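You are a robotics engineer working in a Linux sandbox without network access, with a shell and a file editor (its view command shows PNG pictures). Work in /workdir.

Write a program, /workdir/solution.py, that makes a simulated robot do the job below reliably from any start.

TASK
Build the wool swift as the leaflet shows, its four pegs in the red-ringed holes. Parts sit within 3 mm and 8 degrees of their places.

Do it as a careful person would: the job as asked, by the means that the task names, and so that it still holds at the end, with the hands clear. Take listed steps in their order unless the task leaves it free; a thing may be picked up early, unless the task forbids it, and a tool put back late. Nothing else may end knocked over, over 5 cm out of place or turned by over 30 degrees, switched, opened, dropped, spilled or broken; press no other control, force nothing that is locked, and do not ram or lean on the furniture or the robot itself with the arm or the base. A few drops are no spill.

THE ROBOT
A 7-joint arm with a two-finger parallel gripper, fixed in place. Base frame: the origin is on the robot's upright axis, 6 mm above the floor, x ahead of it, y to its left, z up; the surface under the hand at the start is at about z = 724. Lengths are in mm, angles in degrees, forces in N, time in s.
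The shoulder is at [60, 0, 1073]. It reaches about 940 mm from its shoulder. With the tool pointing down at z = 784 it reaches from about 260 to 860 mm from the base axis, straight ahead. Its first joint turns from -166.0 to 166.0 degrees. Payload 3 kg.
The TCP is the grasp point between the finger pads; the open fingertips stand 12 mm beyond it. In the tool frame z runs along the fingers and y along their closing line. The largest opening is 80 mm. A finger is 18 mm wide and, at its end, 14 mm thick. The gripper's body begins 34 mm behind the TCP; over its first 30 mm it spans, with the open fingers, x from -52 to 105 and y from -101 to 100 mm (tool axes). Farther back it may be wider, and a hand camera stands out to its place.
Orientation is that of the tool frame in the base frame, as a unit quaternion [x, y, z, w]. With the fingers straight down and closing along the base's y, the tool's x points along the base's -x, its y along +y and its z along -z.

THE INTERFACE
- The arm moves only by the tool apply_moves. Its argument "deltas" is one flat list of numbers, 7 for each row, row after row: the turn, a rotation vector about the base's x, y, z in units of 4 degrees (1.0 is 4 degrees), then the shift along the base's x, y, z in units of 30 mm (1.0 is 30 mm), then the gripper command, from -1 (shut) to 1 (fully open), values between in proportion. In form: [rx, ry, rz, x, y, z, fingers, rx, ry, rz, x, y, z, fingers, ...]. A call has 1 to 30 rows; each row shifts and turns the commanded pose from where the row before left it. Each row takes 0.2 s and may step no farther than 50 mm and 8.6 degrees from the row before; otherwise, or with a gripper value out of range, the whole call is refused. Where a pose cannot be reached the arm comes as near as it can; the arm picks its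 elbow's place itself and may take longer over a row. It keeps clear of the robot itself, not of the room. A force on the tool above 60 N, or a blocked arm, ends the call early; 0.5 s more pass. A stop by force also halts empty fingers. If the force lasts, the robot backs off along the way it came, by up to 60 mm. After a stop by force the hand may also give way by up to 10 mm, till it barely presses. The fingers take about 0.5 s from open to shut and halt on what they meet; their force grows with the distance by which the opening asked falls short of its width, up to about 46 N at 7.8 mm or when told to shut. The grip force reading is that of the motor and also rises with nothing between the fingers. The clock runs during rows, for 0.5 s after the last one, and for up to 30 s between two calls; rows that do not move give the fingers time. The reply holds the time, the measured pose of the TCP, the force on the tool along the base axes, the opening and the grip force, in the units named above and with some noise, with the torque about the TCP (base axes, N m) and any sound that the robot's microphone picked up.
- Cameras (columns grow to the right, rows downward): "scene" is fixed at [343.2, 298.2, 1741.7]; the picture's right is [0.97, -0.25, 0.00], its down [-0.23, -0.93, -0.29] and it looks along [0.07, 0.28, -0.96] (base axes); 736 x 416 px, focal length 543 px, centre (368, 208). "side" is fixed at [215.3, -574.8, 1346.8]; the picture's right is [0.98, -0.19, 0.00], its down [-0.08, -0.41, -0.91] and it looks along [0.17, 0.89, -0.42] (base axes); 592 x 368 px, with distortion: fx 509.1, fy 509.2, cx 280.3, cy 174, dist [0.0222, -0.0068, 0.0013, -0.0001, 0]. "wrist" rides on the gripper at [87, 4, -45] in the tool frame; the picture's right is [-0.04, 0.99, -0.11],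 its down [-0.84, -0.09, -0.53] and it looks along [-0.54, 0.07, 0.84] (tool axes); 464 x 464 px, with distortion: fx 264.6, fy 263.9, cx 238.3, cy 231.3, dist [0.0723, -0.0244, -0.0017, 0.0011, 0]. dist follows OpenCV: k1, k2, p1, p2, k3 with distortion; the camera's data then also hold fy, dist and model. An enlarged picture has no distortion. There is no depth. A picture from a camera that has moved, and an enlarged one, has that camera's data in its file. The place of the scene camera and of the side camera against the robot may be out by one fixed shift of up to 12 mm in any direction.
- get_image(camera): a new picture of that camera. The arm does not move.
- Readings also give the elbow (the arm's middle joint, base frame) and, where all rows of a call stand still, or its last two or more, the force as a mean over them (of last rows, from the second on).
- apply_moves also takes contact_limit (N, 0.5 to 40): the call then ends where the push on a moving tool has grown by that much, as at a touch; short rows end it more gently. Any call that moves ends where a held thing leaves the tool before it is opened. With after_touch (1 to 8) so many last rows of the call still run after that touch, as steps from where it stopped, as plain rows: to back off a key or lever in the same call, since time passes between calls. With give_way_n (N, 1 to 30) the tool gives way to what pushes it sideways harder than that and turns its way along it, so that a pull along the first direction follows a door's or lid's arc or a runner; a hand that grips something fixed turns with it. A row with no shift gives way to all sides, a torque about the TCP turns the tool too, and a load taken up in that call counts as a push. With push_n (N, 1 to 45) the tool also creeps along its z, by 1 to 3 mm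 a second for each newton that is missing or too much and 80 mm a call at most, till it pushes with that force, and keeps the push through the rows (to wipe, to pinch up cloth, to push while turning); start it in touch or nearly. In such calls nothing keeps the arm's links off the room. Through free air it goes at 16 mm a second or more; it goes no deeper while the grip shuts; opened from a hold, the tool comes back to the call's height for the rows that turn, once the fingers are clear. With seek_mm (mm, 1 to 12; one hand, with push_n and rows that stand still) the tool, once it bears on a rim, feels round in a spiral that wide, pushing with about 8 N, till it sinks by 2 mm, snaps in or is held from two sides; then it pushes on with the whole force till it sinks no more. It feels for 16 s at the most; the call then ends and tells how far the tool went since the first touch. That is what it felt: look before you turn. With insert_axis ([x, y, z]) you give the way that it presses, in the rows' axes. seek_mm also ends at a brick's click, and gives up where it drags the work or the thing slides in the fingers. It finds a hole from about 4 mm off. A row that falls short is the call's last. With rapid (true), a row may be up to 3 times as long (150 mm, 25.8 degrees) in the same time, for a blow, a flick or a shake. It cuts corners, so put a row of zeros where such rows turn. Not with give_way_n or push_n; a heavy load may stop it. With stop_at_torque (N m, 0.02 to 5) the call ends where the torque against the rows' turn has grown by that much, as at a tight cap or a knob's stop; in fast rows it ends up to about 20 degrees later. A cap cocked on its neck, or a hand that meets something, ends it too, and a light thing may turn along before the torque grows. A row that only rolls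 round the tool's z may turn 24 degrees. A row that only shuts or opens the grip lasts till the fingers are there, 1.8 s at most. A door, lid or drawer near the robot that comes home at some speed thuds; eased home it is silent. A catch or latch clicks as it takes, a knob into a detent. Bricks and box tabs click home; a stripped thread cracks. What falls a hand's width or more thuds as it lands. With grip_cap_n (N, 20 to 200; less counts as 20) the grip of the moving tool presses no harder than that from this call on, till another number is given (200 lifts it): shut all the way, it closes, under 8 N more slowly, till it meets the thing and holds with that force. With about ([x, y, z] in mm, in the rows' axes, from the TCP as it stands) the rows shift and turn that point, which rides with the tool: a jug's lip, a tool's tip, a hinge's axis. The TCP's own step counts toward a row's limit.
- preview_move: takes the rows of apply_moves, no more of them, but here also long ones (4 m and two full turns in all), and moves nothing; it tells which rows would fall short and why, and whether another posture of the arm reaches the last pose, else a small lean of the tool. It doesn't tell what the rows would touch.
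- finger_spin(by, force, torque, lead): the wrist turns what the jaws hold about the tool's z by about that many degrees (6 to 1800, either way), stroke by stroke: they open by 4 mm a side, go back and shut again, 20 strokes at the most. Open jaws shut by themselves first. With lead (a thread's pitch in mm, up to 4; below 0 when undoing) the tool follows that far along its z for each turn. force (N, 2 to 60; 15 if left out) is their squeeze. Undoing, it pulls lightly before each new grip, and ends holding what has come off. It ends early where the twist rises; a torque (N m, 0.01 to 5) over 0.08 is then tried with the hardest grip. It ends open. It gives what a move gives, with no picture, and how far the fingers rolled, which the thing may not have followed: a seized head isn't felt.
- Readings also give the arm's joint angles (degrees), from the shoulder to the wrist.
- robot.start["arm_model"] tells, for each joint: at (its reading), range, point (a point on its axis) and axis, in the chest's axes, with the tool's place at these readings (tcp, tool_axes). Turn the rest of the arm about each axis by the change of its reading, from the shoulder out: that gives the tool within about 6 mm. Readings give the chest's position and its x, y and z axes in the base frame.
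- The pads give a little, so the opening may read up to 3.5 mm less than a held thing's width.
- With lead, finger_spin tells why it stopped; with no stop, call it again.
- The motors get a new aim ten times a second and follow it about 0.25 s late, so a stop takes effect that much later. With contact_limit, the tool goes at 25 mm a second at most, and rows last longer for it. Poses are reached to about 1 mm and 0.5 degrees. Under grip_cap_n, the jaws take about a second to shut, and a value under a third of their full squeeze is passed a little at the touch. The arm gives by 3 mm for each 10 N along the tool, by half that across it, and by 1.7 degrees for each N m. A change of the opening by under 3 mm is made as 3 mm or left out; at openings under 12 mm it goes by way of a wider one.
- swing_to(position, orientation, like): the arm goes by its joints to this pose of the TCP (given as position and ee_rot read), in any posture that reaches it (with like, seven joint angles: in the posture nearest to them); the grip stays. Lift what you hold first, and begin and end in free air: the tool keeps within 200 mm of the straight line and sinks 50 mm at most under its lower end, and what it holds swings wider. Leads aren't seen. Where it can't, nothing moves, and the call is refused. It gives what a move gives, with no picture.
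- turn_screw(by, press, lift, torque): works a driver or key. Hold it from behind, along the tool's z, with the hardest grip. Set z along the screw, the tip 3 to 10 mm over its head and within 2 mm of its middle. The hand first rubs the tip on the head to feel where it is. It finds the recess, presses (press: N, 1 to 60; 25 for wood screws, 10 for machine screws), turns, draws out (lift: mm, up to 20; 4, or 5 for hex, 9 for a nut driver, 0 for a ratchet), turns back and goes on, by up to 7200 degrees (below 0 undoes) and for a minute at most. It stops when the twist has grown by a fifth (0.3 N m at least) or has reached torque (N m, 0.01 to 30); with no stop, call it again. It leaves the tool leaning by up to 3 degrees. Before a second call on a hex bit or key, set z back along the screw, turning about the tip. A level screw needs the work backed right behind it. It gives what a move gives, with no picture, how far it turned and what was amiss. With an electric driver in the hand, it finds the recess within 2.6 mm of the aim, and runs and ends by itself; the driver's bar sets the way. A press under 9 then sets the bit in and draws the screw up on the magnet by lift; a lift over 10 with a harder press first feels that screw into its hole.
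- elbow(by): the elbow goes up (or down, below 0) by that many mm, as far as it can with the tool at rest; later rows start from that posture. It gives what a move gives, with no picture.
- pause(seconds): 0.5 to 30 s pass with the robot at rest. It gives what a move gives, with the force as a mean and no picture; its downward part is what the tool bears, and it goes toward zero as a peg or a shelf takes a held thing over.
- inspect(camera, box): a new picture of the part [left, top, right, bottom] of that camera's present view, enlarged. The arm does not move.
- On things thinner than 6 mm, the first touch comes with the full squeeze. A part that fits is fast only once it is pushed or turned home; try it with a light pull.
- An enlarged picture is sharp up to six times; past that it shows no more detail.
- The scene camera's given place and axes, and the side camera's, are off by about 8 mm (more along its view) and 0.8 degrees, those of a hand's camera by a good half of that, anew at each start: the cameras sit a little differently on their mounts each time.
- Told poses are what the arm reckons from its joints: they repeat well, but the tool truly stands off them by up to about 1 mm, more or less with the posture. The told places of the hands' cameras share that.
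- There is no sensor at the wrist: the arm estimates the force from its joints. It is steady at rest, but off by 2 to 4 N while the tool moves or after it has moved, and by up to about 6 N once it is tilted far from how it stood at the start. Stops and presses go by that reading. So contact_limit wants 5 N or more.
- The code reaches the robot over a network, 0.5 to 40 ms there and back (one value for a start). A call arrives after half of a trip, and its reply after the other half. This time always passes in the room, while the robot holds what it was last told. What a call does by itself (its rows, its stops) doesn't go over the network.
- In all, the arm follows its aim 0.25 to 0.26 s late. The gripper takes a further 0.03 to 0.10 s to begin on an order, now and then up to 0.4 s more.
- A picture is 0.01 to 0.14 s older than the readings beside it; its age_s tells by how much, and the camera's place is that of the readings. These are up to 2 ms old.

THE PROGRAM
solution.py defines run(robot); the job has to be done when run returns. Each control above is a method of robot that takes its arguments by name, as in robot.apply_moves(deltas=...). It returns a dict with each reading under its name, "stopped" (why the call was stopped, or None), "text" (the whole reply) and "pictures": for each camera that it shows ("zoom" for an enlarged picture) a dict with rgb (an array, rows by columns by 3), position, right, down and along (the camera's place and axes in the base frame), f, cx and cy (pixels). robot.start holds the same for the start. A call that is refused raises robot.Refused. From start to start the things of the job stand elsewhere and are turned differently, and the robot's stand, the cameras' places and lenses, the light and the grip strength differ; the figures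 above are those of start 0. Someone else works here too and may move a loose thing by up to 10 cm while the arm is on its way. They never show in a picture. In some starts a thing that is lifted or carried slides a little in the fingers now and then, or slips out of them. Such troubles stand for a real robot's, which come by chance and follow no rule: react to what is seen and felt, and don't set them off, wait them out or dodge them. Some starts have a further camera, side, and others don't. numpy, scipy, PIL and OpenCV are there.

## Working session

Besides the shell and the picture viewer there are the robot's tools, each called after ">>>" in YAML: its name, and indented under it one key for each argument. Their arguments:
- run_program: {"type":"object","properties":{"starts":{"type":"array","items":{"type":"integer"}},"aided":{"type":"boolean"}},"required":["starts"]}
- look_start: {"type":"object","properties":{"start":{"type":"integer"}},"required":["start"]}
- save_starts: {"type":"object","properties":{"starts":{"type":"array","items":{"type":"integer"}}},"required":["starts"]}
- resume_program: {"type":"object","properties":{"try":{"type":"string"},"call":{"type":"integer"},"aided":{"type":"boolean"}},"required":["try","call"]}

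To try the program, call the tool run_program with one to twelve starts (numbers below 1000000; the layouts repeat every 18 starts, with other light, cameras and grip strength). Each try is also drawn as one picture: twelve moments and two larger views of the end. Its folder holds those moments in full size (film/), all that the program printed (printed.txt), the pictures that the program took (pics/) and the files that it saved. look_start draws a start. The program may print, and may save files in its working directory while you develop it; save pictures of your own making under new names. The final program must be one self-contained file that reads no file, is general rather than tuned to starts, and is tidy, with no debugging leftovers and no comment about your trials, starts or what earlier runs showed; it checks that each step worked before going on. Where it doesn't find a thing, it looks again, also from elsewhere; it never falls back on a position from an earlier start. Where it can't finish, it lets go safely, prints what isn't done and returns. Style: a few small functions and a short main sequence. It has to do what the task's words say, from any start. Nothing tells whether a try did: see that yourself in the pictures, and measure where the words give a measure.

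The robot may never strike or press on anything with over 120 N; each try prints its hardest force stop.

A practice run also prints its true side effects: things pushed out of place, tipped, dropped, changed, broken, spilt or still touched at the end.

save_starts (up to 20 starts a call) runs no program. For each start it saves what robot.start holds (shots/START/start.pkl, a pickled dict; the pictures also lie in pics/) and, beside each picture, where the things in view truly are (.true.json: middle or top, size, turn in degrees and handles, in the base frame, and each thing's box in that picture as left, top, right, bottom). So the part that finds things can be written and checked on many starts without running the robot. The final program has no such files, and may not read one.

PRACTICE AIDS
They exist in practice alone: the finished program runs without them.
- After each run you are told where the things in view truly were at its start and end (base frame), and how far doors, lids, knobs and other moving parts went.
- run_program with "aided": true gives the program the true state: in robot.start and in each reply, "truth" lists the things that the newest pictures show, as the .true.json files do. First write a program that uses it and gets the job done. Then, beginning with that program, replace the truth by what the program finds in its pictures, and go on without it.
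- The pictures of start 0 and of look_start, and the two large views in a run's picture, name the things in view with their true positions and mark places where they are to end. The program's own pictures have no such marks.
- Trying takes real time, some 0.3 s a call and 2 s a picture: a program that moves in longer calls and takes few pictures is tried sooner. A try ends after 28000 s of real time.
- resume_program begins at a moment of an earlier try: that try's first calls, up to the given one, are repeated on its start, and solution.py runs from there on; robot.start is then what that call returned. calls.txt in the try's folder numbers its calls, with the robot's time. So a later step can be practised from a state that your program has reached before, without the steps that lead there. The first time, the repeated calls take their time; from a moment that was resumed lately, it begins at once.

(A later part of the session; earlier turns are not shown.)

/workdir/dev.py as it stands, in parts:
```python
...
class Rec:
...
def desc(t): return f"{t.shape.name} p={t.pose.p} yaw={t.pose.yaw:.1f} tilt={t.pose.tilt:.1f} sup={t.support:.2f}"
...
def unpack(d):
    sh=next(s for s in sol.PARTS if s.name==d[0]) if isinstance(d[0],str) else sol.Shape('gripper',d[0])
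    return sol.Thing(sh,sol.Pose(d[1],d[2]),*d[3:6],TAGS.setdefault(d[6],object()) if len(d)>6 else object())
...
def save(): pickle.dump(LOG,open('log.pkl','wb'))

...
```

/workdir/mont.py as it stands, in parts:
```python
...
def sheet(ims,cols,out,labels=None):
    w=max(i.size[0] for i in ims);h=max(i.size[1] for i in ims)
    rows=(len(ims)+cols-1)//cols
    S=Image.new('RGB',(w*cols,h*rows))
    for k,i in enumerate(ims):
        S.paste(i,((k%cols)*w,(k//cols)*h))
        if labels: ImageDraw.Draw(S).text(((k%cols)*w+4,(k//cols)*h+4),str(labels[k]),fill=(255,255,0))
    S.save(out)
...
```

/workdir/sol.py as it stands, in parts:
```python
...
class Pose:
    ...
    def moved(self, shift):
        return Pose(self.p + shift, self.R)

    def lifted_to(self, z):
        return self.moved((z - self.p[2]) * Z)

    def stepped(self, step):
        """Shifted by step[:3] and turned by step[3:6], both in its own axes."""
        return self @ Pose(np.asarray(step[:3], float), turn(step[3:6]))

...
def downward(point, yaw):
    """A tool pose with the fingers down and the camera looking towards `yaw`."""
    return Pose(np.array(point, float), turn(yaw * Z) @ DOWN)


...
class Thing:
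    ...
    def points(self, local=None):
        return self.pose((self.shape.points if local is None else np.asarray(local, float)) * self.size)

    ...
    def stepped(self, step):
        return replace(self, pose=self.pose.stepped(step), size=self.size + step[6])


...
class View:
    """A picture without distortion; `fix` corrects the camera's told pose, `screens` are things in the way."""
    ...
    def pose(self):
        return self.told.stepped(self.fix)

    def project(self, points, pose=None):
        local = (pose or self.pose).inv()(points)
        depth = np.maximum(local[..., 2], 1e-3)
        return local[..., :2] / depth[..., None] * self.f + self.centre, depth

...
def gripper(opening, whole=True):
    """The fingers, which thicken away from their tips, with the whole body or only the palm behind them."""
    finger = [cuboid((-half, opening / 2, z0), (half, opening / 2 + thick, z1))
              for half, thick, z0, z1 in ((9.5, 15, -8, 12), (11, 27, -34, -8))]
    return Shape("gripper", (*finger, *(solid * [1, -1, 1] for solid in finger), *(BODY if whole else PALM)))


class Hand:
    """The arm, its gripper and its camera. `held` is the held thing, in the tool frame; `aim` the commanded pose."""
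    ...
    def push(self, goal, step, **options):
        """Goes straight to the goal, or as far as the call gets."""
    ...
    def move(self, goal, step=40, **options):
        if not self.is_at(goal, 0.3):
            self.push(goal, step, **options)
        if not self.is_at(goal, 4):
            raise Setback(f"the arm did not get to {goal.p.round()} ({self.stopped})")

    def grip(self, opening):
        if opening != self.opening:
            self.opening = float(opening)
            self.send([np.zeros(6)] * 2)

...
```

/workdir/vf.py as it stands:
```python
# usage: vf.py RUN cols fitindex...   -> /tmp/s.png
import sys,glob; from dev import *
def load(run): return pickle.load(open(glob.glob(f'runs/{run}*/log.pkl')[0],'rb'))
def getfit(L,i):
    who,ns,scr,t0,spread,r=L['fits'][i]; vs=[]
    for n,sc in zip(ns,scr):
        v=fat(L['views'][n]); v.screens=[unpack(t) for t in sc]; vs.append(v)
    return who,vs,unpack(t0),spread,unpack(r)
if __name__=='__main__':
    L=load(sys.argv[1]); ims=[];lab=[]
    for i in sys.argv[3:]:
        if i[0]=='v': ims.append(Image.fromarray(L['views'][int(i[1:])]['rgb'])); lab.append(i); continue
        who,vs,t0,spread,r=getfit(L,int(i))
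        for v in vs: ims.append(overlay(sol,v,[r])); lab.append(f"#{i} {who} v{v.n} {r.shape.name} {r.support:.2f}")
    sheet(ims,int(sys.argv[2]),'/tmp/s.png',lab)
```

View /workdir/runs/014_start5/film.png

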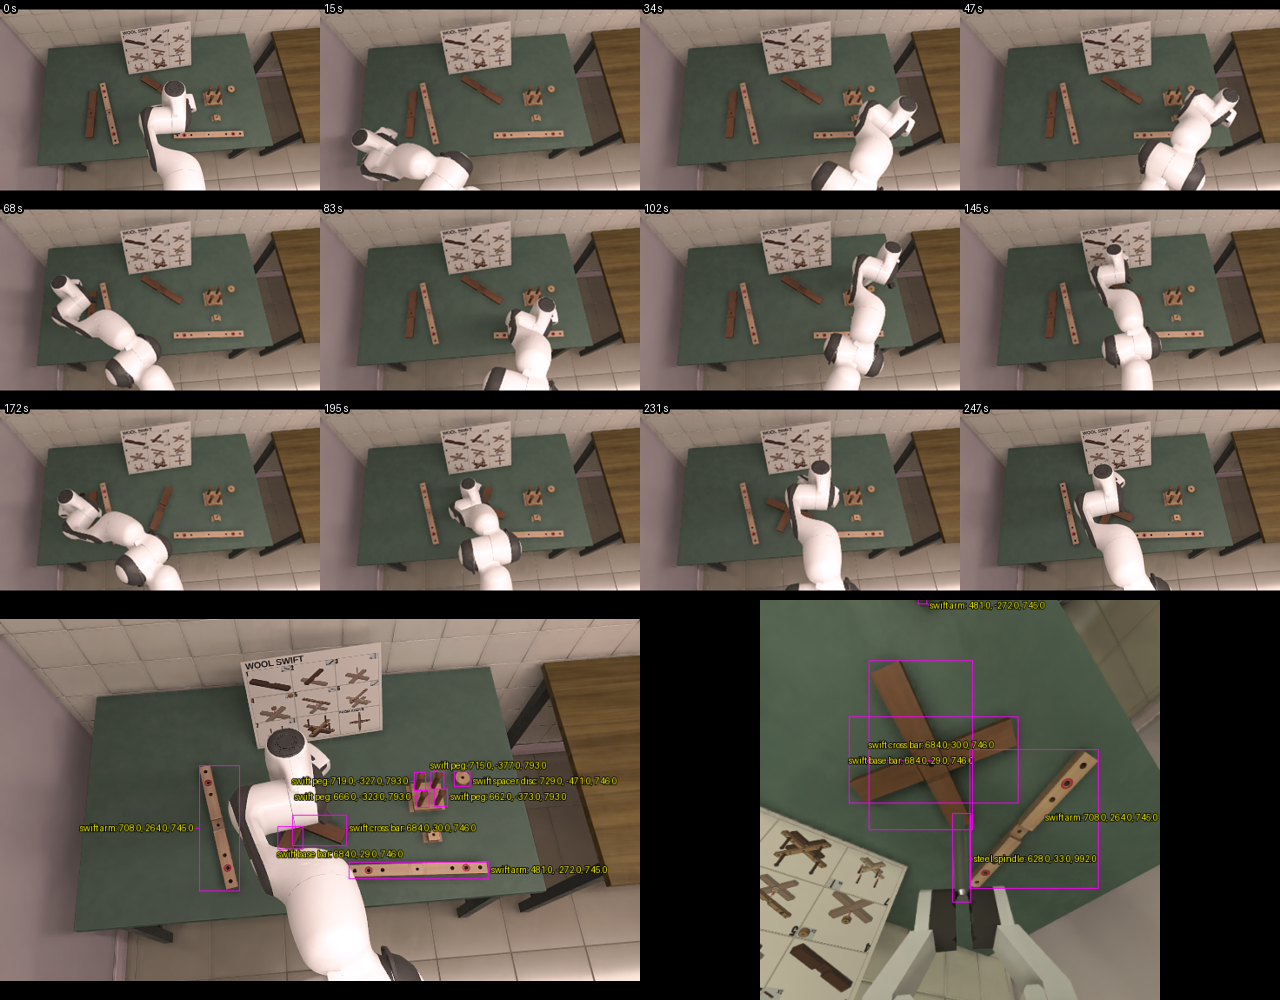

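```bash
cd /workdir && python3 vf.py 014_start5 3 50 52 55 54 57 && python3 - <<'E'
from PIL import Image
print(Image.open('/tmp/s.png').size)
E
```

```text
(1392, 1392)
```

View /tmp/s.png

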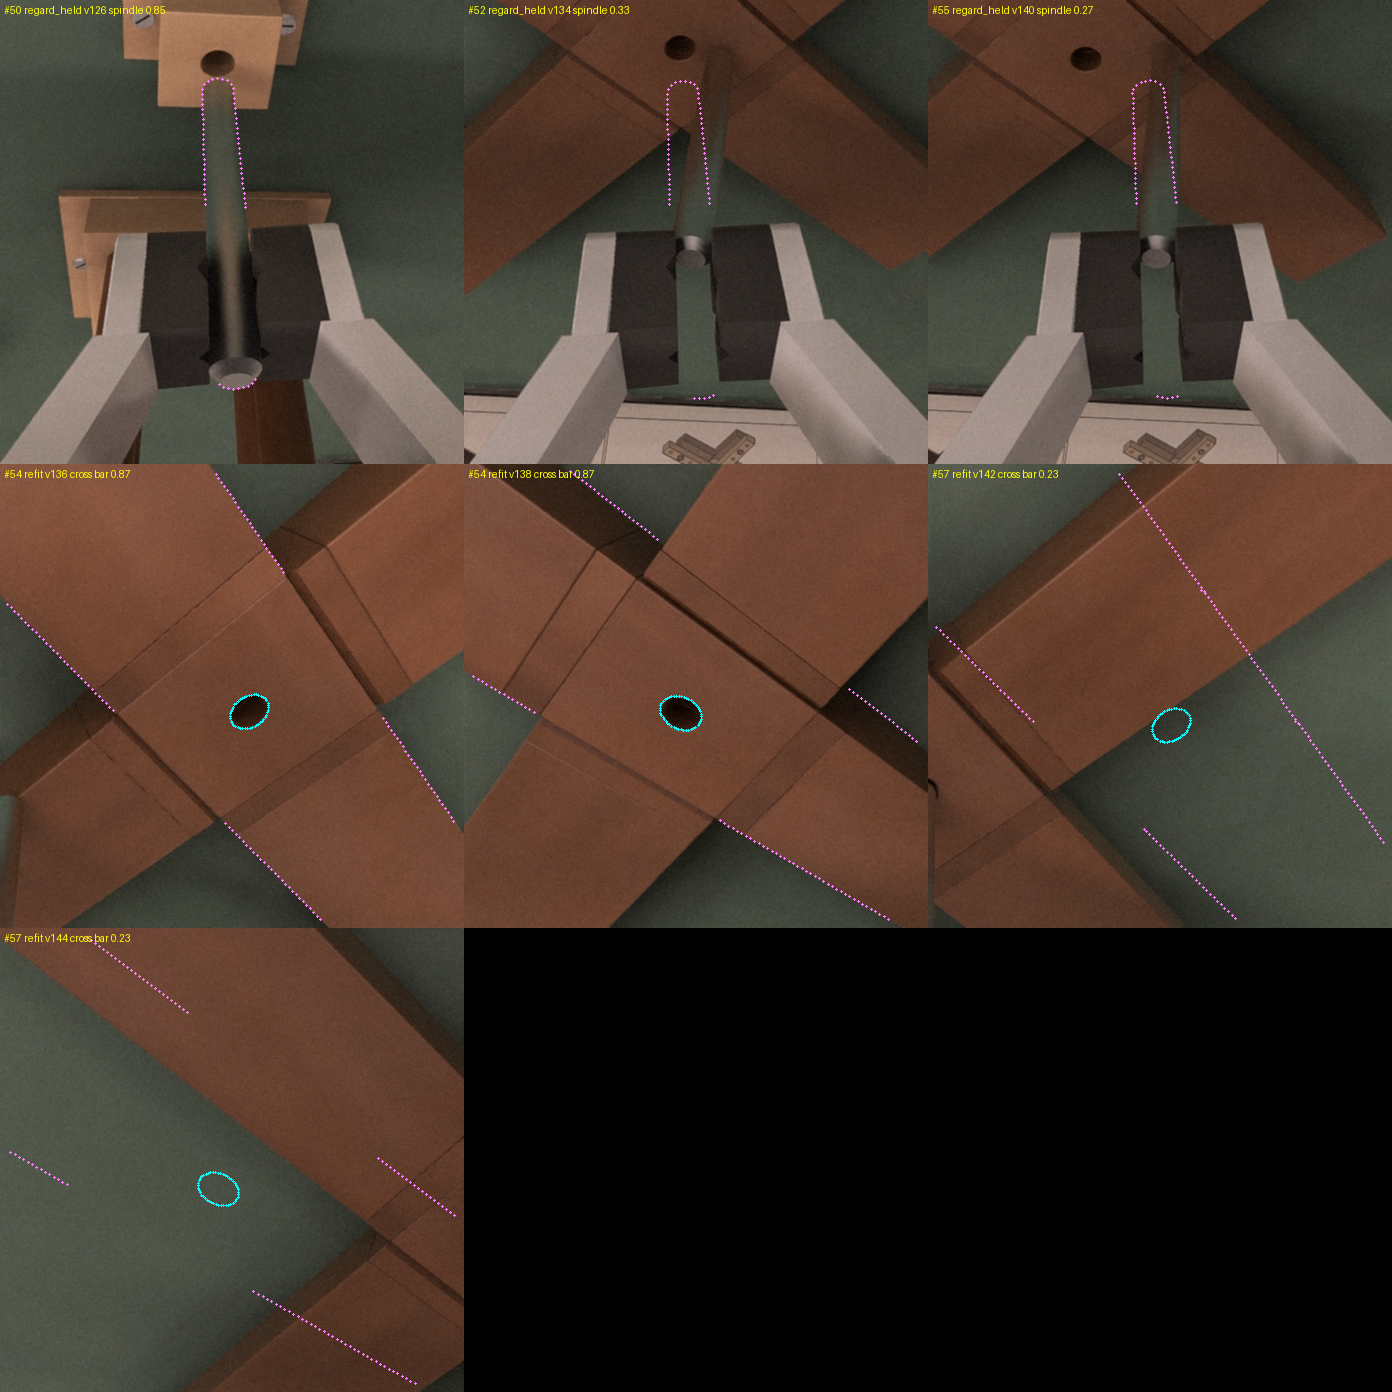

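```bash
cd /workdir && grep -E "fit#|SETBACK|==|STOP|misfit" runs/014_start14/printed.txt | sed -n '/step 0 base/,$p' | cut -c1-200 | sed 's/ j=\[[^]]*\]//' | sed -n '/SITE\|fit#4[0-9] sight/,$p' | head -130
```

```text
   fit#43 sight [101] cross bar p=[258.37 639.91 738.94] yaw=45.3 tilt=0.0 sup=0.99 d=[0.52 0.22 0.01] [ 0.    0.   -0.02]
   fit#44 regard_held [107] cross bar p=[258.13 640.05 769.07] yaw=45.2 tilt=0.2 sup=0.94 d=[-0.66  0.28  0.36] [-0.01 -0.02 -0.1 ]
   fit#45 refit [111, 113] base bar p=[ 40.57 560.29 739.53] yaw=-39.9 tilt=0.1 sup=0.93 d=[-0.47 -0.33 -0.07] [-0.05  0.03 -0.14]
   fit#46 regard_held [115] cross bar p=[ 40.41 560.23 776.13] yaw=50.1 tilt=0.2 sup=0.94 d=[0.08 0.   0.02] [ 0.01 -0.01 -0.03]
   fit#47 refit [122, 124] base bar p=[ 40.83 560.61 739.45] yaw=-40.1 tilt=0.0 sup=1.00 d=[-0.    0.41 -0.15] [-0.03 -0.01 -0.14]
   fit#48 check_part [122, 124] cross bar p=[ 41.05 560.67 739.34] yaw=50.0 tilt=0.2 sup=0.98 d=[ 0.18 -0.13 -0.26] [ 0.22 -0.05 -0.02]
      misfit 0.34
== call 124: step 2 spindle
   fit#49 sight [126] spindle p=[538.3  206.31 743.6 ] yaw=0.0 tilt=0.0 sup=0.80 d=[-0.38  0.19 -0.  ] [0. 0. 0.]
   fit#50 regard_held [132] spindle p=[537.25 207.34 773.5 ] yaw=-135.3 tilt=0.6 sup=0.91 d=[-0.14 -0.45 -0.46] [ 0.09 -0.02  0.  ]
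   fit#51 refit [136, 138] cross bar p=[ 40.95 560.51 739.24] yaw=50.0 tilt=0.0 sup=0.95 d=[ 0.   -0.15 -0.36] [0.   0.03 0.02]
   fit#52 regard_held [140] spindle p=[ 41.69 560.83 776.21] yaw=-70.1 tilt=0.2 sup=0.88 d=[0.01 0.12 0.03] [0.15 0.   0.  ]
   fit#53 refit [147, 149] cross bar p=[ 41.48 560.83 739.26] yaw=50.1 tilt=0.0 sup=0.90 d=[ 0.58 -0.2  -0.34] [ 0.02 -0.03  0.01]
   fit#54 check_part [147, 149] spindle p=[ 41.35 560.98 742.47] yaw=-70.0 tilt=0.1 sup=0.89 d=[-0.18 -0.07 -0.16] [-0.07  0.06  0.  ]
      misfit 0.25
== call 149: step 3 spacer disc
   fit#55 sight [151] spacer disc p=[472.67 192.48 739.75] yaw=0.0 tilt=0.0 sup=0.99 d=[-0.68  0.18  0.15] [0. 0. 0.]
   fit#56 regard_held [157] spacer disc p=[472.15 192.74 769.67] yaw=-135.2 tilt=0.1 sup=0.79 d=[-0.11 -0.5   0.21] [-0.03  0.01 -0.  ]
   fit#57 regard_held [157] spacer disc p=[472.15 192.74 769.68] yaw=-135.2 tilt=0.1 sup=0.79 d=[-0.11 -0.5   0.21] [-0.04  0.01 -0.  ]
   fit#58 refit [160, 162] cross bar p=[ 42.4  561.34 739.84] yaw=50.0 tilt=0.1 sup=0.22 d=[ 0.98 -0.38  0.24] [ 0.08  0.02 -0.04]
SETBACK the cross bar is not where it was put
== call 162: step 3 spacer disc
   fit#59 find_swift [164, 166] base bar p=[ 42.15 561.02 739.6 ] yaw=-39.9 tilt=0.0 sup=0.40 d=[0.39 0.58 0.  ] [0.   0.   0.11]
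   fit#60 find_swift [164, 166] base bar p=[ 41.9  561.41 739.6 ] yaw=-129.5 tilt=0.0 sup=0.44 d=[-0.71 -0.05  0.  ] [0.   0.   0.45]
   fit#61 find_swift [164, 166] base bar p=[ 21.35 581.78 739.6 ] yaw=-41.1 tilt=0.0 sup=0.35 d=[4.92 0.16 0.  ] [ 0.   0.  -1.1]
SETBACK what was built is not to be found
== call 166: step 3 spacer disc
   fit#62 find_swift [168, 170] base bar p=[ 41.72 561.14 739.6 ] yaw=-40.0 tilt=0.0 sup=0.46 d=[-0.01  0.4   0.  ] [0.   0.   0.05]
   fit#63 find_swift [168, 170] base bar p=[ 41.72 561.16 739.6 ] yaw=-40.0 tilt=0.0 sup=0.42 d=[ 5.61 -0.08  0.  ] [0.   0.   0.01]
   fit#64 find_swift [168, 170] base bar p=[ 61.07 586.37 739.6 ] yaw=-129.1 tilt=0.0 sup=0.28 d=[2.14 1.27 0.  ] [0.   0.   0.87]
   fit#65 refit [172, 174] cross bar p=[ 41.78 561.1  739.45] yaw=50.0 tilt=0.0 sup=0.97 d=[ 0.   -0.07 -0.15] [ 0.01 -0.02 -0.07]
   fit#66 refit [172, 174] spindle p=[ 41.38 561.14 742.63] yaw=-70.1 tilt=0.0 sup=0.89 d=[-0.18 -0.36  0.  ] [0. 0. 0.]
   fit#67 regard_held [176] spacer disc p=[ 41.53 561.15 827.85] yaw=-70.1 tilt=0.2 sup=0.77 d=[0.03 0.   0.01] [-0.03  0.02 -0.  ]
   fit#68 regard_held [176] spacer disc p=[ 41.52 561.16 827.84] yaw=-70.1 tilt=0.2 sup=0.79 d=[ 0.01 -0.    0.01] [-0.05  0.05 -0.  ]
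      [178] t=254.0 apply {'contact_limit': 7} n=30 p=[41.5, 562.0, 782.8] e=[0. 0. 0.] F=[0.1, -1.5, 1.1] w=43.0 STOP stopped in row 30: the force on the tool changed 
   fit#69 refit [183, 185] cross bar p=[ 41.38 561.46 739.53] yaw=50.1 tilt=0.0 sup=0.93 d=[ 0.25  0.2  -0.07] [ 0.01 -0.03  0.02]
   fit#70 refit [183, 185] spindle p=[ 40.97 564.49 742.63] yaw=-70.0 tilt=0.0 sup=0.79 d=[-2.99  0.64  0.  ] [0. 0. 0.]
   fit#71 check_part [183, 185] spacer disc p=[ 41.08 562.48 759.97] yaw=-70.0 tilt=0.2 sup=0.99 d=[ 1.92 -0.58  0.18] [ 0.01  0.23 -0.  ]
      misfit 2.02
== call 185: step 4 lower arm
   fit#72 sight [187] lower arm p=[364.72 402.69 739.27] yaw=128.5 tilt=0.0 sup=0.99 d=[0.04 0.11 0.03] [ 0.    0.   -0.02]
   fit#73 regard_held [193] lower arm p=[364.25 401.92 769.85] yaw=128.5 tilt=0.5 sup=0.98 d=[-0.47  0.19  0.12] [-0.03  0.04 -0.03]
   fit#74 refit [195, 197] cross bar p=[ 42.92 562.86 739.51] yaw=50.1 tilt=0.0 sup=1.00 d=[-0.   -2.54 -0.09] [-0.01 -0.    0.08]
   fit#75 refit [195, 197] spindle p=[ 41.12 564.68 742.63] yaw=-70.0 tilt=0.0 sup=0.64 d=[-2.33 -1.06  0.  ] [0. 0. 0.]
   fit#76 regard_held [199] lower arm p=[ 40.64 565.34 827.74] yaw=140.1 tilt=0.2 sup=0.98 d=[ 0.05 -0.   -0.02] [-0.01  0.04 -0.01]
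   fit#77 refit [206, 208] cross bar p=[ 43.44 563.73 739.5 ] yaw=50.1 tilt=0.0 sup=0.99 d=[ 0.76 -2.39 -0.1 ] [-0.01 -0.01 -0.06]
   fit#78 refit [206, 208] spindle p=[ 40.96 564.9  742.63] yaw=-70.0 tilt=0.0 sup=0.60 d=[-1.95 -1.93  0.  ] [0. 0. 0.]
   fit#79 check_part [206, 208] lower arm p=[ 40.89 564.11 780.01] yaw=139.9 tilt=0.3 sup=0.98 d=[-0.45  0.65  0.02] [ 0.25 -0.04 -0.04]
      misfit 0.79
== call 208: step 5 upper arm
   fit#80 sight [210] upper arm p=[160.97 820.24 739.2 ] yaw=29.3 tilt=0.0 sup=0.99 d=[-0.37 -0.94  0.04] [ 0.    0.   -0.13]
   fit#81 regard_held [216] upper arm p=[161.33 819.95 768.98] yaw=29.3 tilt=0.2 sup=0.88 d=[ 0.31 -0.45  0.25] [ 0.04 -0.05  0.04]
   fit#82 refit [219, 221] lower arm p=[ 41.03 564.   779.84] yaw=139.9 tilt=0.0 sup=0.32 d=[-0.63  0.64 -0.15] [-0.02 -0.01 -0.04]
SETBACK the lower arm is not where it was put
== call 221: step 5 upper arm
   fit#83 find_swift [223, 225] lower arm p=[ 41.93 564.3  779.99] yaw=139.9 tilt=0.0 sup=0.98 d=[-1.13 -0.16  0.  ] [ 0.    0.   -0.02]
   fit#84 find_swift [223, 225] lower arm p=[ 41.85 564.38 779.99] yaw=139.9 tilt=0.0 sup=0.98 d=[-6.65  0.32  0.  ] [ 0.    0.   -0.07]
   fit#85 refit [227, 229] lower arm p=[ 40.64 564.46 779.86] yaw=139.9 tilt=0.0 sup=0.23 d=[ 0.98  0.71 -0.13] [ 0.02  0.   -0.  ]
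SETBACK the lower arm is not where it was put
== call 229: step 5 upper arm
   fit#86 find_swift [231, 233] lower arm p=[ 41.62 564.5  779.99] yaw=139.9 tilt=0.0 sup=0.97 d=[0.26 0.06 0.  ] [ 0.    0.   -0.02]
   fit#87 refit [235, 237] lower arm p=[ 41.07 564.17 779.85] yaw=139.9 tilt=0.0 sup=0.22 d=[ 0.21  0.6  -0.14] [-0.02 -0.01 -0.02]
SETBACK the lower arm is not where it was put
== call 237: step 5 upper arm
   fit#88 find_swift [239, 241] lower arm p=[ 41.65 564.21 779.99] yaw=140.0 tilt=0.0 sup=0.98 d=[-0.21  0.21  0.  ] [0.   0.   0.13]
   fit#89 refit [243, 245] lower arm p=[ 41.02 564.34 779.9 ] yaw=139.8 tilt=0.0 sup=0.90 d=[ 0.56  0.3  -0.09] [-0.03 -0.01 -0.25]
   fit#90 regard_held [247] upper arm p=[ 41.94 564.44 827.11] yaw=-130.1 tilt=0.1 sup=0.97 d=[ 0.04  0.08 -0.1 ] [-0.    0.06 -0.  ]
   fit#91 refit [254, 256] lower arm p=[ 41.56 564.1  780.  ] yaw=139.8 tilt=0.0 sup=0.99 d=[-0.56 -0.16  0.01] [-0.   -0.02 -0.02]
   fit#92 check_part [254, 256] upper arm p=[ 41.58 564.49 779.49] yaw=-130.2 tilt=0.4 sup=0.99 d=[-0.32 -0.23 -0.5 ] [-0.35  0.11 -0.05]
      misfit 0.64
== call 256: step 6 peg
   fit#93 sight [258] peg p=[644.93 252.02 743.6 ] yaw=0.0 tilt=0.0 sup=0.97 d=[ 0.07  0.13 -0.  ] [0. 0. 0.]
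   fit#94 regard_held [264] peg p=[644.81 251.47 773.19] yaw=179.6 tilt=0.2 sup=0.93 d=[ 0.31  0.4  -0.1 ] [ 0.19 -0.   -0.  ]
   fit#95 refit [268, 270] lower arm p=[ 41.88 564.19 779.83] yaw=139.8 tilt=0.1 sup=0.99 d=[-0.18 -0.28 -0.16] [-0.05 -0.08  0.05]
   fit#96 regard_held [272] peg p=[150.39 473.3  814.06] yaw=-85.1 tilt=0.4 sup=0.93 d=[ 0.16 -0.04  0.09] [0.03 0.02 0.  ]
   fit#97 refit [279, 281] lower arm p=[ 41.55 564.39 779.99] yaw=139.8 tilt=0.0 sup=0.99 d=[ 0.38  0.06 -0.  ] [-0.01 -0.03 -0.03]
   fit#98 check_part [279, 281] peg p=[148.96 473.22 781.98] yaw=-85.1 tilt=0.1 sup=0.97 d=[-0.16 -0.51  0.33] [-0.01  0.13  0.  ]
      misfit 0.54
== call 281: step 7 peg
   fit#99 sight [283] peg p=[605.6  287.36 743.59] yaw=0.0 tilt=0.0 sup=0.91 d=[-0.08  0.31 -0.01] [0. 0. 0.]
   fit#100 regard_held [289] peg p=[605.77 286.45 774.14] yaw=-135.1 tilt=0.4 sup=0.77 d=[ 0.28  0.68 -0.01] [ 0.44 -0.03 -0.  ]
   fit#101 regard_held [289] peg p=[606.07 286.21 773.93] yaw=-135.1 tilt=0.7 sup=0.91 d=[ 0.24  1.06 -0.21] [ 0.73 -0.23 -0.01]
   fit#102 refit [293, 295] lower arm p=[ 41.06 564.35 779.64] yaw=139.8 tilt=0.1 sup=0.98 d=[ 0.34  0.35 -0.35] [-0.1  -0.04 -0.02]
   fit#103 regard_held [297] peg p=[-66.51 656.19 814.48] yaw=-55.3 tilt=0.2 sup=0.93 d=[-0.07  0.18 -0.06] [ 0.18  0.01 -0.  ]
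   fit#104 refit [304, 306] lower arm p=[ 41.33 564.42 779.99] yaw=139.7 tilt=0.1 sup=0.99 d=[-0.16 -0.23 -0.  ] [-0.04 -0.04 -0.01]
   fit#105 check_part [304, 306] peg p=[-66.14 656.03 782.3 ] yaw=-55.3 tilt=0.2 sup=0.94 d=[0.01 0.49 0.55] [0.19 0.15 0.  ]
      misfit 0.53
== call 306: step 8 peg
   fit#106 sight [308] peg p=[682.16 293.01 743.61] yaw=0.0 tilt=0.0 sup=0.99 d=[ 0.12 -0.22  0.01] [0. 0. 0.]
   fit#107 regard_held [314] peg p=[681.77 293.42 773.36] yaw=150.1 tilt=0.4 sup=0.87 d=[0.15 0.78 0.23] [ 0.35 -0.04  0.  ]
   fit#108 refit [318, 320] upper arm p=[ 41.85 564.26 779.82] yaw=-130.2 tilt=0.1 sup=0.99 d=[-0.22  0.5  -0.16] [-0.06  0.07 -0.04]
   fit#109 regard_held [322] peg p=[134.   672.65 813.91] yaw=-70.2 tilt=0.3 sup=0.94 d=[-0.14  0.34 -0.08] [ 0.25 -0.   -0.  ]
   fit#110 refit [329, 331] upper arm p=[ 42.1  564.71 779.95] yaw=-130.3 tilt=0.0 sup=0.99 d=[-0.5  -0.1  -0.04] [-0.   -0.04 -0.11]
   fit#111 check_part [329, 331] peg p=[134.12 672.92 781.86] yaw=-70.3 tilt=0.2 sup=0.98 d=[-0.22  0.67 -0.16] [0.17 0.03 0.  ]
      misfit 0.7
== call 331: step 9 peg
   fit#112 sight [333] peg p=[642.95 328.54 743.6 ] yaw=0.0 tilt=0.0 sup=0.97 d=[-0.04  0.09  0.  ] [0. 0. 0.]
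   fit#113 regard_held [339] peg p=[643.03 327.98 772.92] yaw=-135.2 tilt=0.6 sup=0.93 d=[0.33 0.66 0.32] [ 0.54 -0.04 -0.  ]
   fit#114 refit [343, 345] upper arm p=[ 41.81 564.4  780.12] yaw=-130.3 tilt=0.1 sup=0.98 d=[ 0.42 -0.02  0.13] [-0.14 -0.02 -0.01]
   fit#115 regard_held [347] peg p=[-50.43 456.78 813.97] yaw=-55.3 tilt=0.1 sup=0.94 d=[-0.03  0.26 -0.04] [ 0.22 -0.03 -0.  ]
   fit#116 refit [354, 356] upper arm p=[ 42.03 564.51 780.02] yaw=-130.7 tilt=0.1 sup=0.98 d=[-0.23  0.1   0.03] [-0.01  0.06 -0.37]
   fit#117 check_part [354, 356] peg p=[-50.29 457.85 782.3 ] yaw=-55.6 tilt=0.4 sup=0.95 d=[-0.53  0.16  0.12] [0.26 0.3  0.  ]
SETBACK the peg does not sit in its place
```

```bash
cd /workdir && python3 vf.py 014_start14 4 58 70 82 117 116 59; python3 - <<'E'
from PIL import Image
i=Image.open('/tmp/s.png'); i.resize((i.size[0]*3//4,i.size[1]*3//4)).save('/tmp/s.png')
E
sed -n '/\[175\]/,/\[186\]/p' runs/014_start14/printed.txt | cut -c1-250| sed 's/ j=\[[^]]*\]//'; tail -5 runs/014_start14/printed.txt; tail -5 runs/014_start14/calls.txt
```

```text
      [175] t=246.1 apply  n=4 p=[41.8, 560.9, 850.6] e=[-5.2 -0.9  1.6] F=[0.9, -1.3, -0.5] w=43.0  
   fit#67 regard_held [176] spacer disc p=[ 41.53 561.15 827.85] yaw=-70.1 tilt=0.2 sup=0.77 d=[0.03 0.   0.01] [-0.03  0.02 -0.  ]
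   fit#68 regard_held [176] spacer disc p=[ 41.52 561.16 827.84] yaw=-70.1 tilt=0.2 sup=0.79 d=[ 0.01 -0.    0.01] [-0.05  0.05 -0.  ]
      [177] t=247.3 apply  n=3 p=[41.6, 561.9, 837.9] e=[-5.3 -0.1  1. ] F=[1.8, -2.2, -0.6] w=43.0  
      [178] t=254.0 apply {'contact_limit': 7} n=30 p=[41.5, 562.0, 782.8] e=[0. 0. 0.] F=[0.1, -1.5, 1.1] w=43.0 STOP stopped in row 30: the force on the tool changed by as much as was ask 
      [179] t=255.1 apply  n=2 p=[41.5, 562.0, 782.7] e=[ 0.   0.  -0.1] F=[0.1, -1.1, 0.2] w=57.1  
      [180] t=256.8 apply  n=6 p=[41.6, 561.5, 822.5] e=[ 0.1 -0.5 -0.2] F=[0.1, -1.7, -0.6] w=57.1  
      [181] t=257.9 apply  n=2 p=[41.5, 561.5, 822.6] e=[ 0.  -0.5 -0.1] F=[0.1, -1.7, -0.6] w=80.0  
      [182] t=259.1 apply  n=3 p=[95.8, 602.6, 862.7] e=[ 0.1 -0.1 -0.1] F=[-0.2, -1.7, 0.2] w=80.0  
      [184] t=260.6 apply  n=5 p=[-26.5, 558.0, 862.5] e=[-0.  -0.3 -0.1] F=[0.3, -1.0, -0.5] w=80.0  
   fit#69 refit [183, 185] cross bar p=[ 41.38 561.46 739.53] yaw=50.1 tilt=0.0 sup=0.93 d=[ 0.25  0.2  -0.07] [ 0.01 -0.03  0.02]
   fit#70 refit [183, 185] spindle p=[ 40.97 564.49 742.63] yaw=-70.0 tilt=0.0 sup=0.79 d=[-2.99  0.64  0.  ] [0. 0. 0.]
   fit#71 check_part [183, 185] spacer disc p=[ 41.08 562.48 759.97] yaw=-70.0 tilt=0.2 sup=0.99 d=[ 1.92 -0.58  0.18] [ 0.01  0.23 -0.  ]
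      misfit 2.02
== call 185: step 4 lower arm
      [186] t=263.5 apply  n=11 p=[329.3, 446.0, 864.4] e=[-0.6 -0.7  0.1] F=[0.0, -1.5, 0.8] w=80.0  
      [355] t=503.2 apply  n=5 p=[-116.2, 436.6, 966.1] e=[ 1.3 -2.5  3.7] F=[-0.2, -0.8, 1.8] w=80.0 j=[81, -5, 31, 141, 5, 43, -16]  
   fit#116 refit [354, 356] upper arm p=[ 42.03 564.51 780.02] yaw=-130.7 tilt=0.1 sup=0.98 d=[-0.23  0.1   0.03] [-0.01  0.06 -0.37]
   fit#117 check_part [354, 356] peg p=[-50.29 457.85 782.3 ] yaw=-55.6 tilt=0.4 sup=0.95 d=[-0.53  0.16  0.12] [0.26 0.3  0.  ]
SETBACK the peg does not sit in its place
END built 9 cpu 36.137668467
352 500.6 s apply_moves
353 501.7 s apply_moves
354 501.7 s inspect
355 503.2 s apply_moves
356 503.3 s inspect
```

View /tmp/s.png

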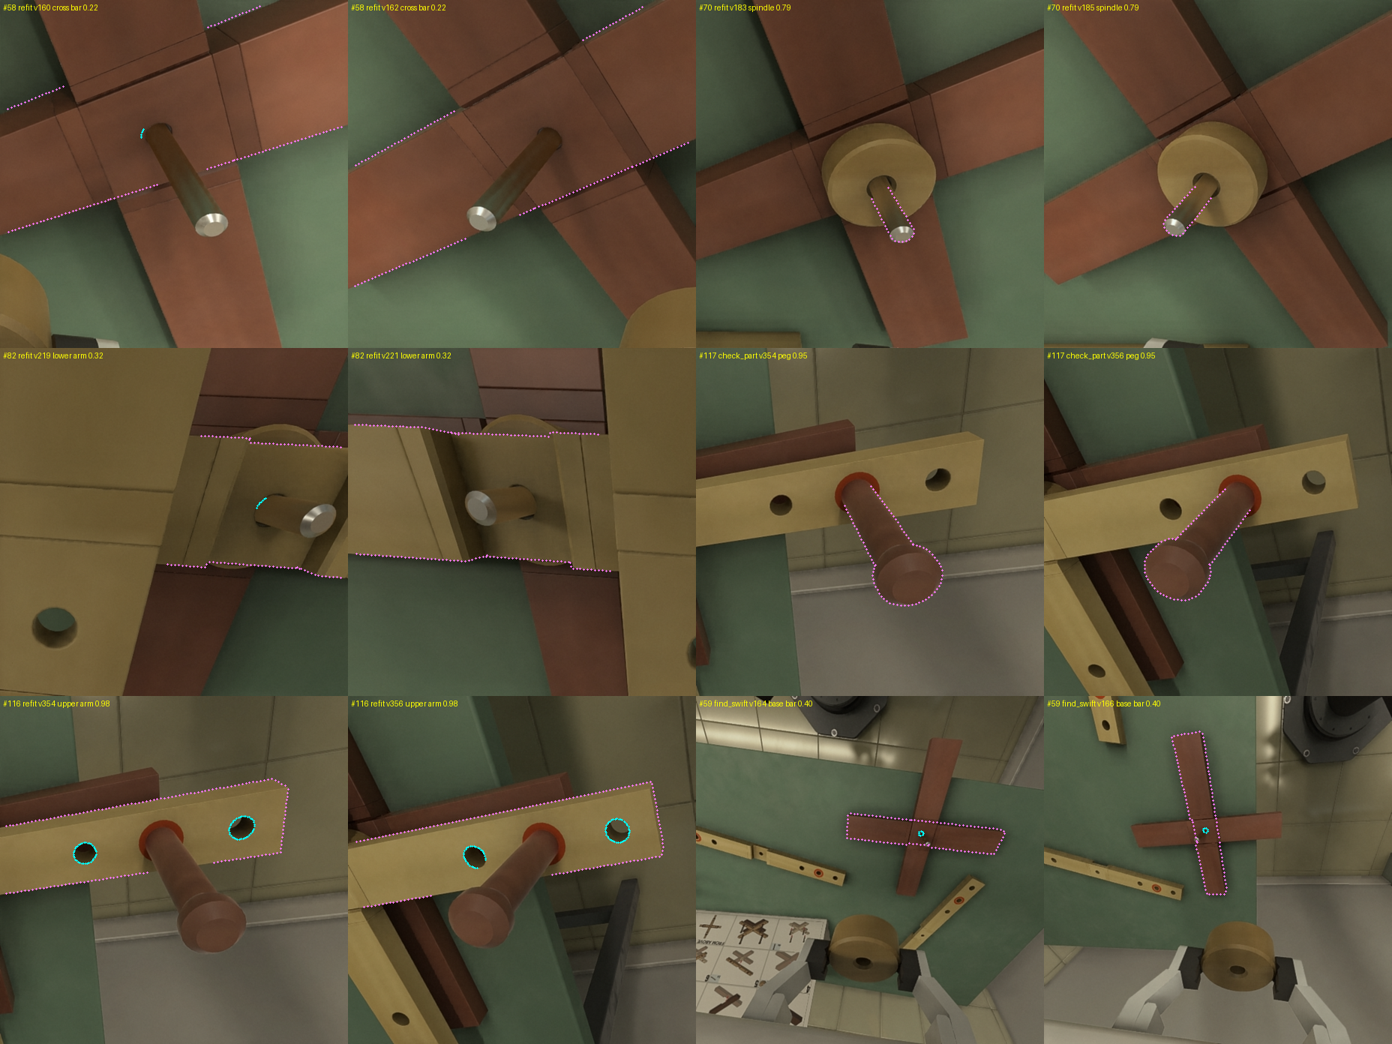

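```bash
cd /workdir && python3 - <<'E'
from vf import *
ims=[Image.open(f'runs/014_start{s}/plan.png') for s in (14,4,5,7)]
sheet(ims,2,'/tmp/s.png',[14,4,5,7])
L=load('014_start14'); ns=sorted(L['views'])[:8]; print(ns)
sheet([Image.fromarray(L['views'][n]['rgb']).resize((348,348)) for n in ns],4,'/tmp/s2.png',ns)
E
```

```text
[2, 4, 6, 8, 10, 21, 23, 25]
```

View /tmp/s.png

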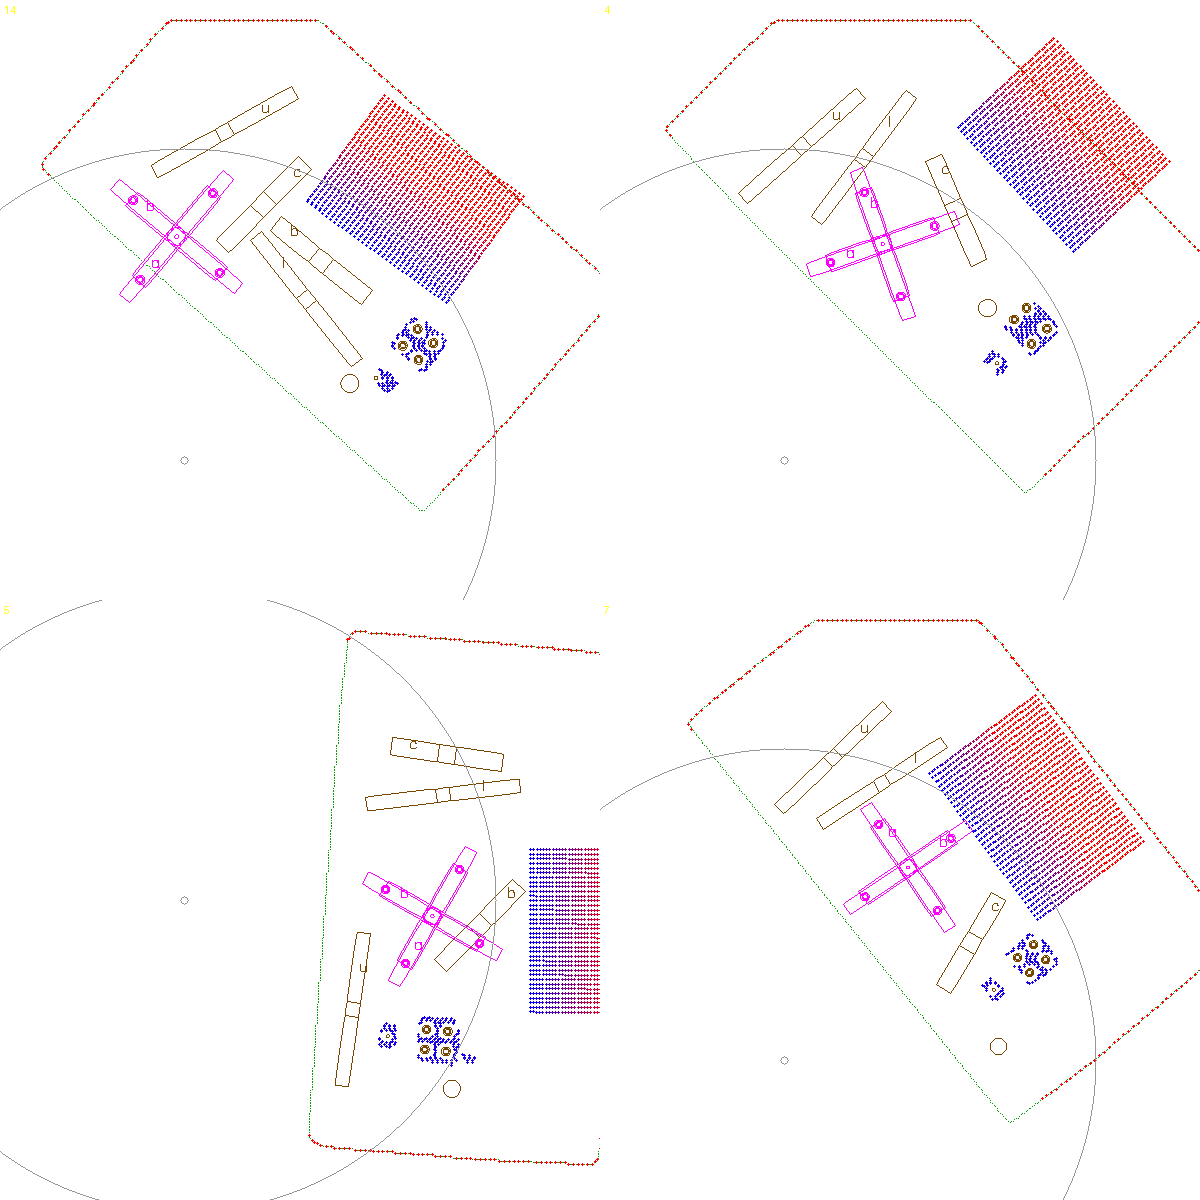

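View /tmp/s2.png

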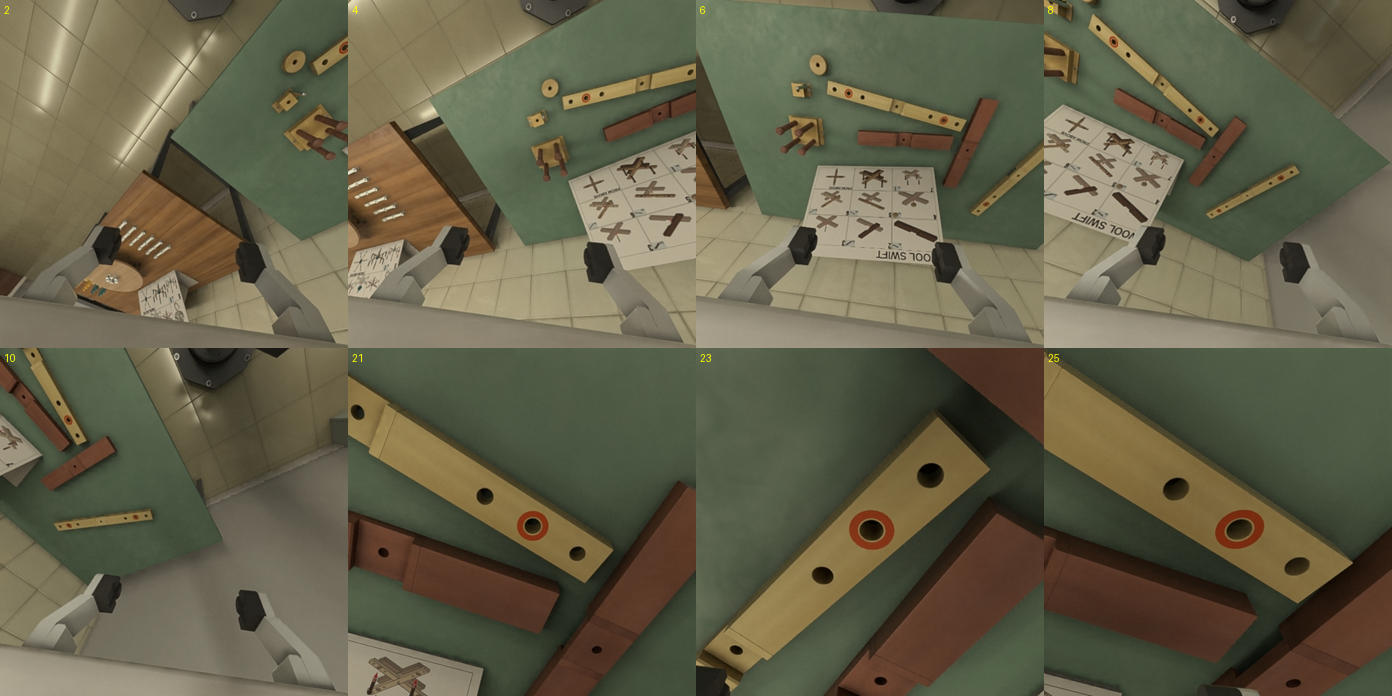

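```bash
cd /workdir && python3 - <<'E'
from vf import *
L=load('011_start0'); print([n for n,_ in L['states']])
st=dict(L['states'])[93]
print(st['z'],st['size'])
for t in st['loose']+st['built']: print(desc(unpack(t)))
print(L['start']['arm_model']); print(L['start'].keys())
E
tail -3 runs/011_start0/calls.txt; sed -n 1,3p runs/011_start0/printed.txt | cut -c1-300
```

```text
[0, 65, 65, 93, 113, 123, 137]
723.9 0.9807696495238247
upper arm p=[187.42 816.73 723.45] yaw=56.0 tilt=0.0 sup=0.99
lower arm p=[283.95 744.53 723.44] yaw=49.3 tilt=0.0 sup=0.97
peg p=[662.69 368.61 728.36] yaw=0.0 tilt=0.0 sup=0.98
peg p=[736.95 372.2  728.19] yaw=0.0 tilt=0.0 sup=0.98
peg p=[699.54 333.26 728.25] yaw=0.0 tilt=0.0 sup=0.98
peg p=[700.12 407.55 728.31] yaw=0.0 tilt=0.0 sup=0.98
spindle p=[632.14 271.22 726.79] yaw=0.0 tilt=0.0 sup=0.60
spacer disc p=[553.22 228.26 724.61] yaw=0.0 tilt=0.0 sup=0.95
base bar p=[377.3  529.64 723.88] yaw=121.3 tilt=0.2 sup=0.97
cross bar p=[377.67 530.23 723.9 ] yaw=31.4 tilt=0.0 sup=0.90
{'at': [29.31, -17.99, 1.52, 142.18, 0.64, 55.84, 30.44], 'range': [[-164.0, 164.0], [-99.0, 99.0], [-164.0, 164.0], [6.0, 174.0], [-164.0, 164.0], [-33.0, 179.0], [-209.0, 119.0]], 'point': [[60.0, 0.0, 0.0], [60.0, 0.0, 0.0], [-25.1, -47.8, 300.5], [42.2, -7.5, 326.0], [355.6, 177.6, 178.5], [355.6, 177.6, 178.5], [431.4, 222.2, 71.4]], 'axis': [[0.0, 0.0, 1.0], [-0.4895, 0.872, 0.0], [-0.2694, -0.1512, 0.9511], [-0.5114, 0.8593, -0.0082], [0.7132, 0.419, -0.562], [-0.506, 0.8625, 0.001], [-0.001, 0.0005, -1.0]], 'slides': [False, False, False, False, False, False, False], 'tcp': [431.3, 222.3, -28.6], 'tool_axes': [[-1.0, 0.0007, 0.001], [0.0007, 1.0, 0.0005], [-0.001, 0.0005, -1.0]]}
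dict_keys(['stopped', 'text', 'time_s', 'position', 'ee_rot', 'force', 'ft_torque', 'width', 'gripper_force', 'joint angles', 'elbow', 'chest position', 'chest axes', 'pictures', 'arm_model'])
135 185.4 s apply_moves
136 188.5 s apply_moves
137 190.6 s apply_moves
== call 0: step 0 base bar
      [1] t=0.9 apply  n=2 p=[430.8, 222.6, 1058.3] F=[0.1, 1.0, -0.5] w=80.0 j=[29, -19, 2, 141, 1, 58, 30]  
      [2] t=2.7 apply  n=6 p=[507.0, 266.1, 1197.3] F=[-0.4, -0.1, 0.9] w=80.0 j=[32, -8, -1, 109, 0, 79, 0]  
```

View /workdir/start0/pics/000_side.png

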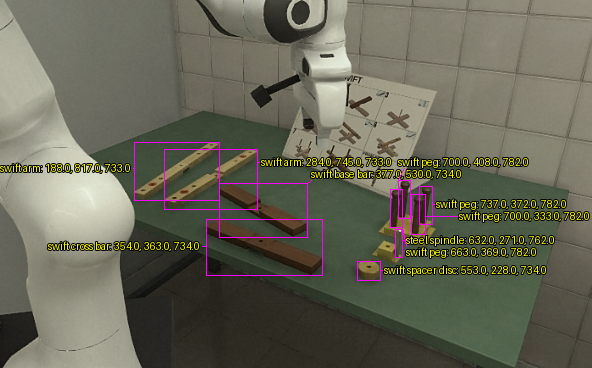

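```bash
cd /workdir && cat > solution.py <<'E'
from dev import *
from sol import *
def run(robot):
    rec=Rec(robot); hand=Hand(rec); z=723.9
    hand.grip(10)
    for k,yaw in enumerate((0,90,180)):
        hand.move(downward([330,-60,1000],yaw))
        v=View(dict(robot.start['pictures']['side']),np.zeros(6)); c=v.project(hand.pose.p+70*Z)[0]
        r=rec.inspect(camera='side',box=[c[0]-130,max(0,c[1]-130),c[0]+130,min(368,c[1]+130)]); pickle.dump((r['pictures']['zoom'],hand.pose.p,hand.pose.R),open(f'h{k}.pkl','wb'))
    spot=np.array([640,40,z])
    for yaw,leans in ((90,(0,-20,-30,-45,-60)),(-90,(0,30,45,55,65,75))):
        hand.move(downward(spot+150*Z,yaw))
        for lean in leans:
            tool=downward(spot,yaw).stepped([0,0,0,0,lean,0])
            h=max(14,(max(gripper(10).points[:8*8]@tool.R.T@-Z)),*(np.array([[-52,0,-34],[105,0,-34],[-70,0,-100],[110,0,-64]])@tool.R.T@-Z))
            try:
                hand.move(tool.moved((h+25)*Z))
                hand.push(tool.moved(5*Z),2,contact_limit=6)
                print('LEAN',lean,'height',round(hand.pose.p[2]-z,1),'box',round(h,1),hand.stopped and hand.stopped[:40])
                hand.move(hand.pose.lifted_to(z+130))
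            except Setback as e: print('SETBACK',e)
        hand.move(downward(spot+150*Z,yaw))
E
```

```text
(no output)
```

>>> run_program:
  starts: [0]

```text
start 0: the program crashed; ended at 0 s after 0 calls; force stops 0; side effects: none; picture: runs/015_start0/film.png
truly, at the start (base frame, mm): swift base bar middle [377.0, 530.0, 734.0], turned 121.0 degrees; swift cross bar middle [354.0, 363.0, 734.0], turned 135.0 degrees; steel spindle middle [632.0, 271.0, 762.0], turned -40.0 degrees; swift spacer disc middle [553.0, 228.0, 734.0], turned -149.0 degrees; swift arm middle [284.0, 745.0, 733.0], turned 49.0 degrees; swift arm middle [188.0, 817.0, 733.0], turned 56.0 degrees; swift peg middle [663.0, 369.0, 782.0], turned -44.0 degrees; swift peg middle [700.0, 333.0, 782.0], turned -44.0 degrees; swift peg middle [700.0, 408.0, 782.0], turned -44.0 degrees; swift peg middle [737.0, 372.0, 782.0], turned -44.0 degrees
truly, at the end (base frame, mm): swift base bar middle [377.0, 530.0, 734.0], turned 121.0 degrees; swift cross bar middle [354.0, 363.0, 734.0], turned 135.0 degrees; steel spindle middle [632.0, 271.0, 762.0], turned -40.0 degrees; swift spacer disc middle [553.0, 228.0, 734.0], turned -149.0 degrees; swift arm middle [284.0, 745.0, 733.0], turned 49.0 degrees; swift arm middle [188.0, 817.0, 733.0], turned 56.0 degrees; swift peg middle [663.0, 369.0, 782.0], turned -44.0 degrees; swift peg middle [700.0, 333.0, 782.0], turned -44.0 degrees; swift peg middle [700.0, 408.0, 782.0], turned -44.0 degrees; swift peg middle [737.0, 372.0, 782.0], turned -44.0 degrees
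Traceback (most recent call last):
  File "solution.py", line 1, in <module>
    from dev import *
ModuleNotFoundError: No module named 'dev'
```

```bash
cd /workdir && sed -i '1i import sys; sys.path.insert(0,"/workdir")' solution.py && head -3 runs/014_start5/solution.py
```

```text
import sys; sys.path.insert(0,'/workdir')
from dev import *
def run(robot): drive(robot)
```

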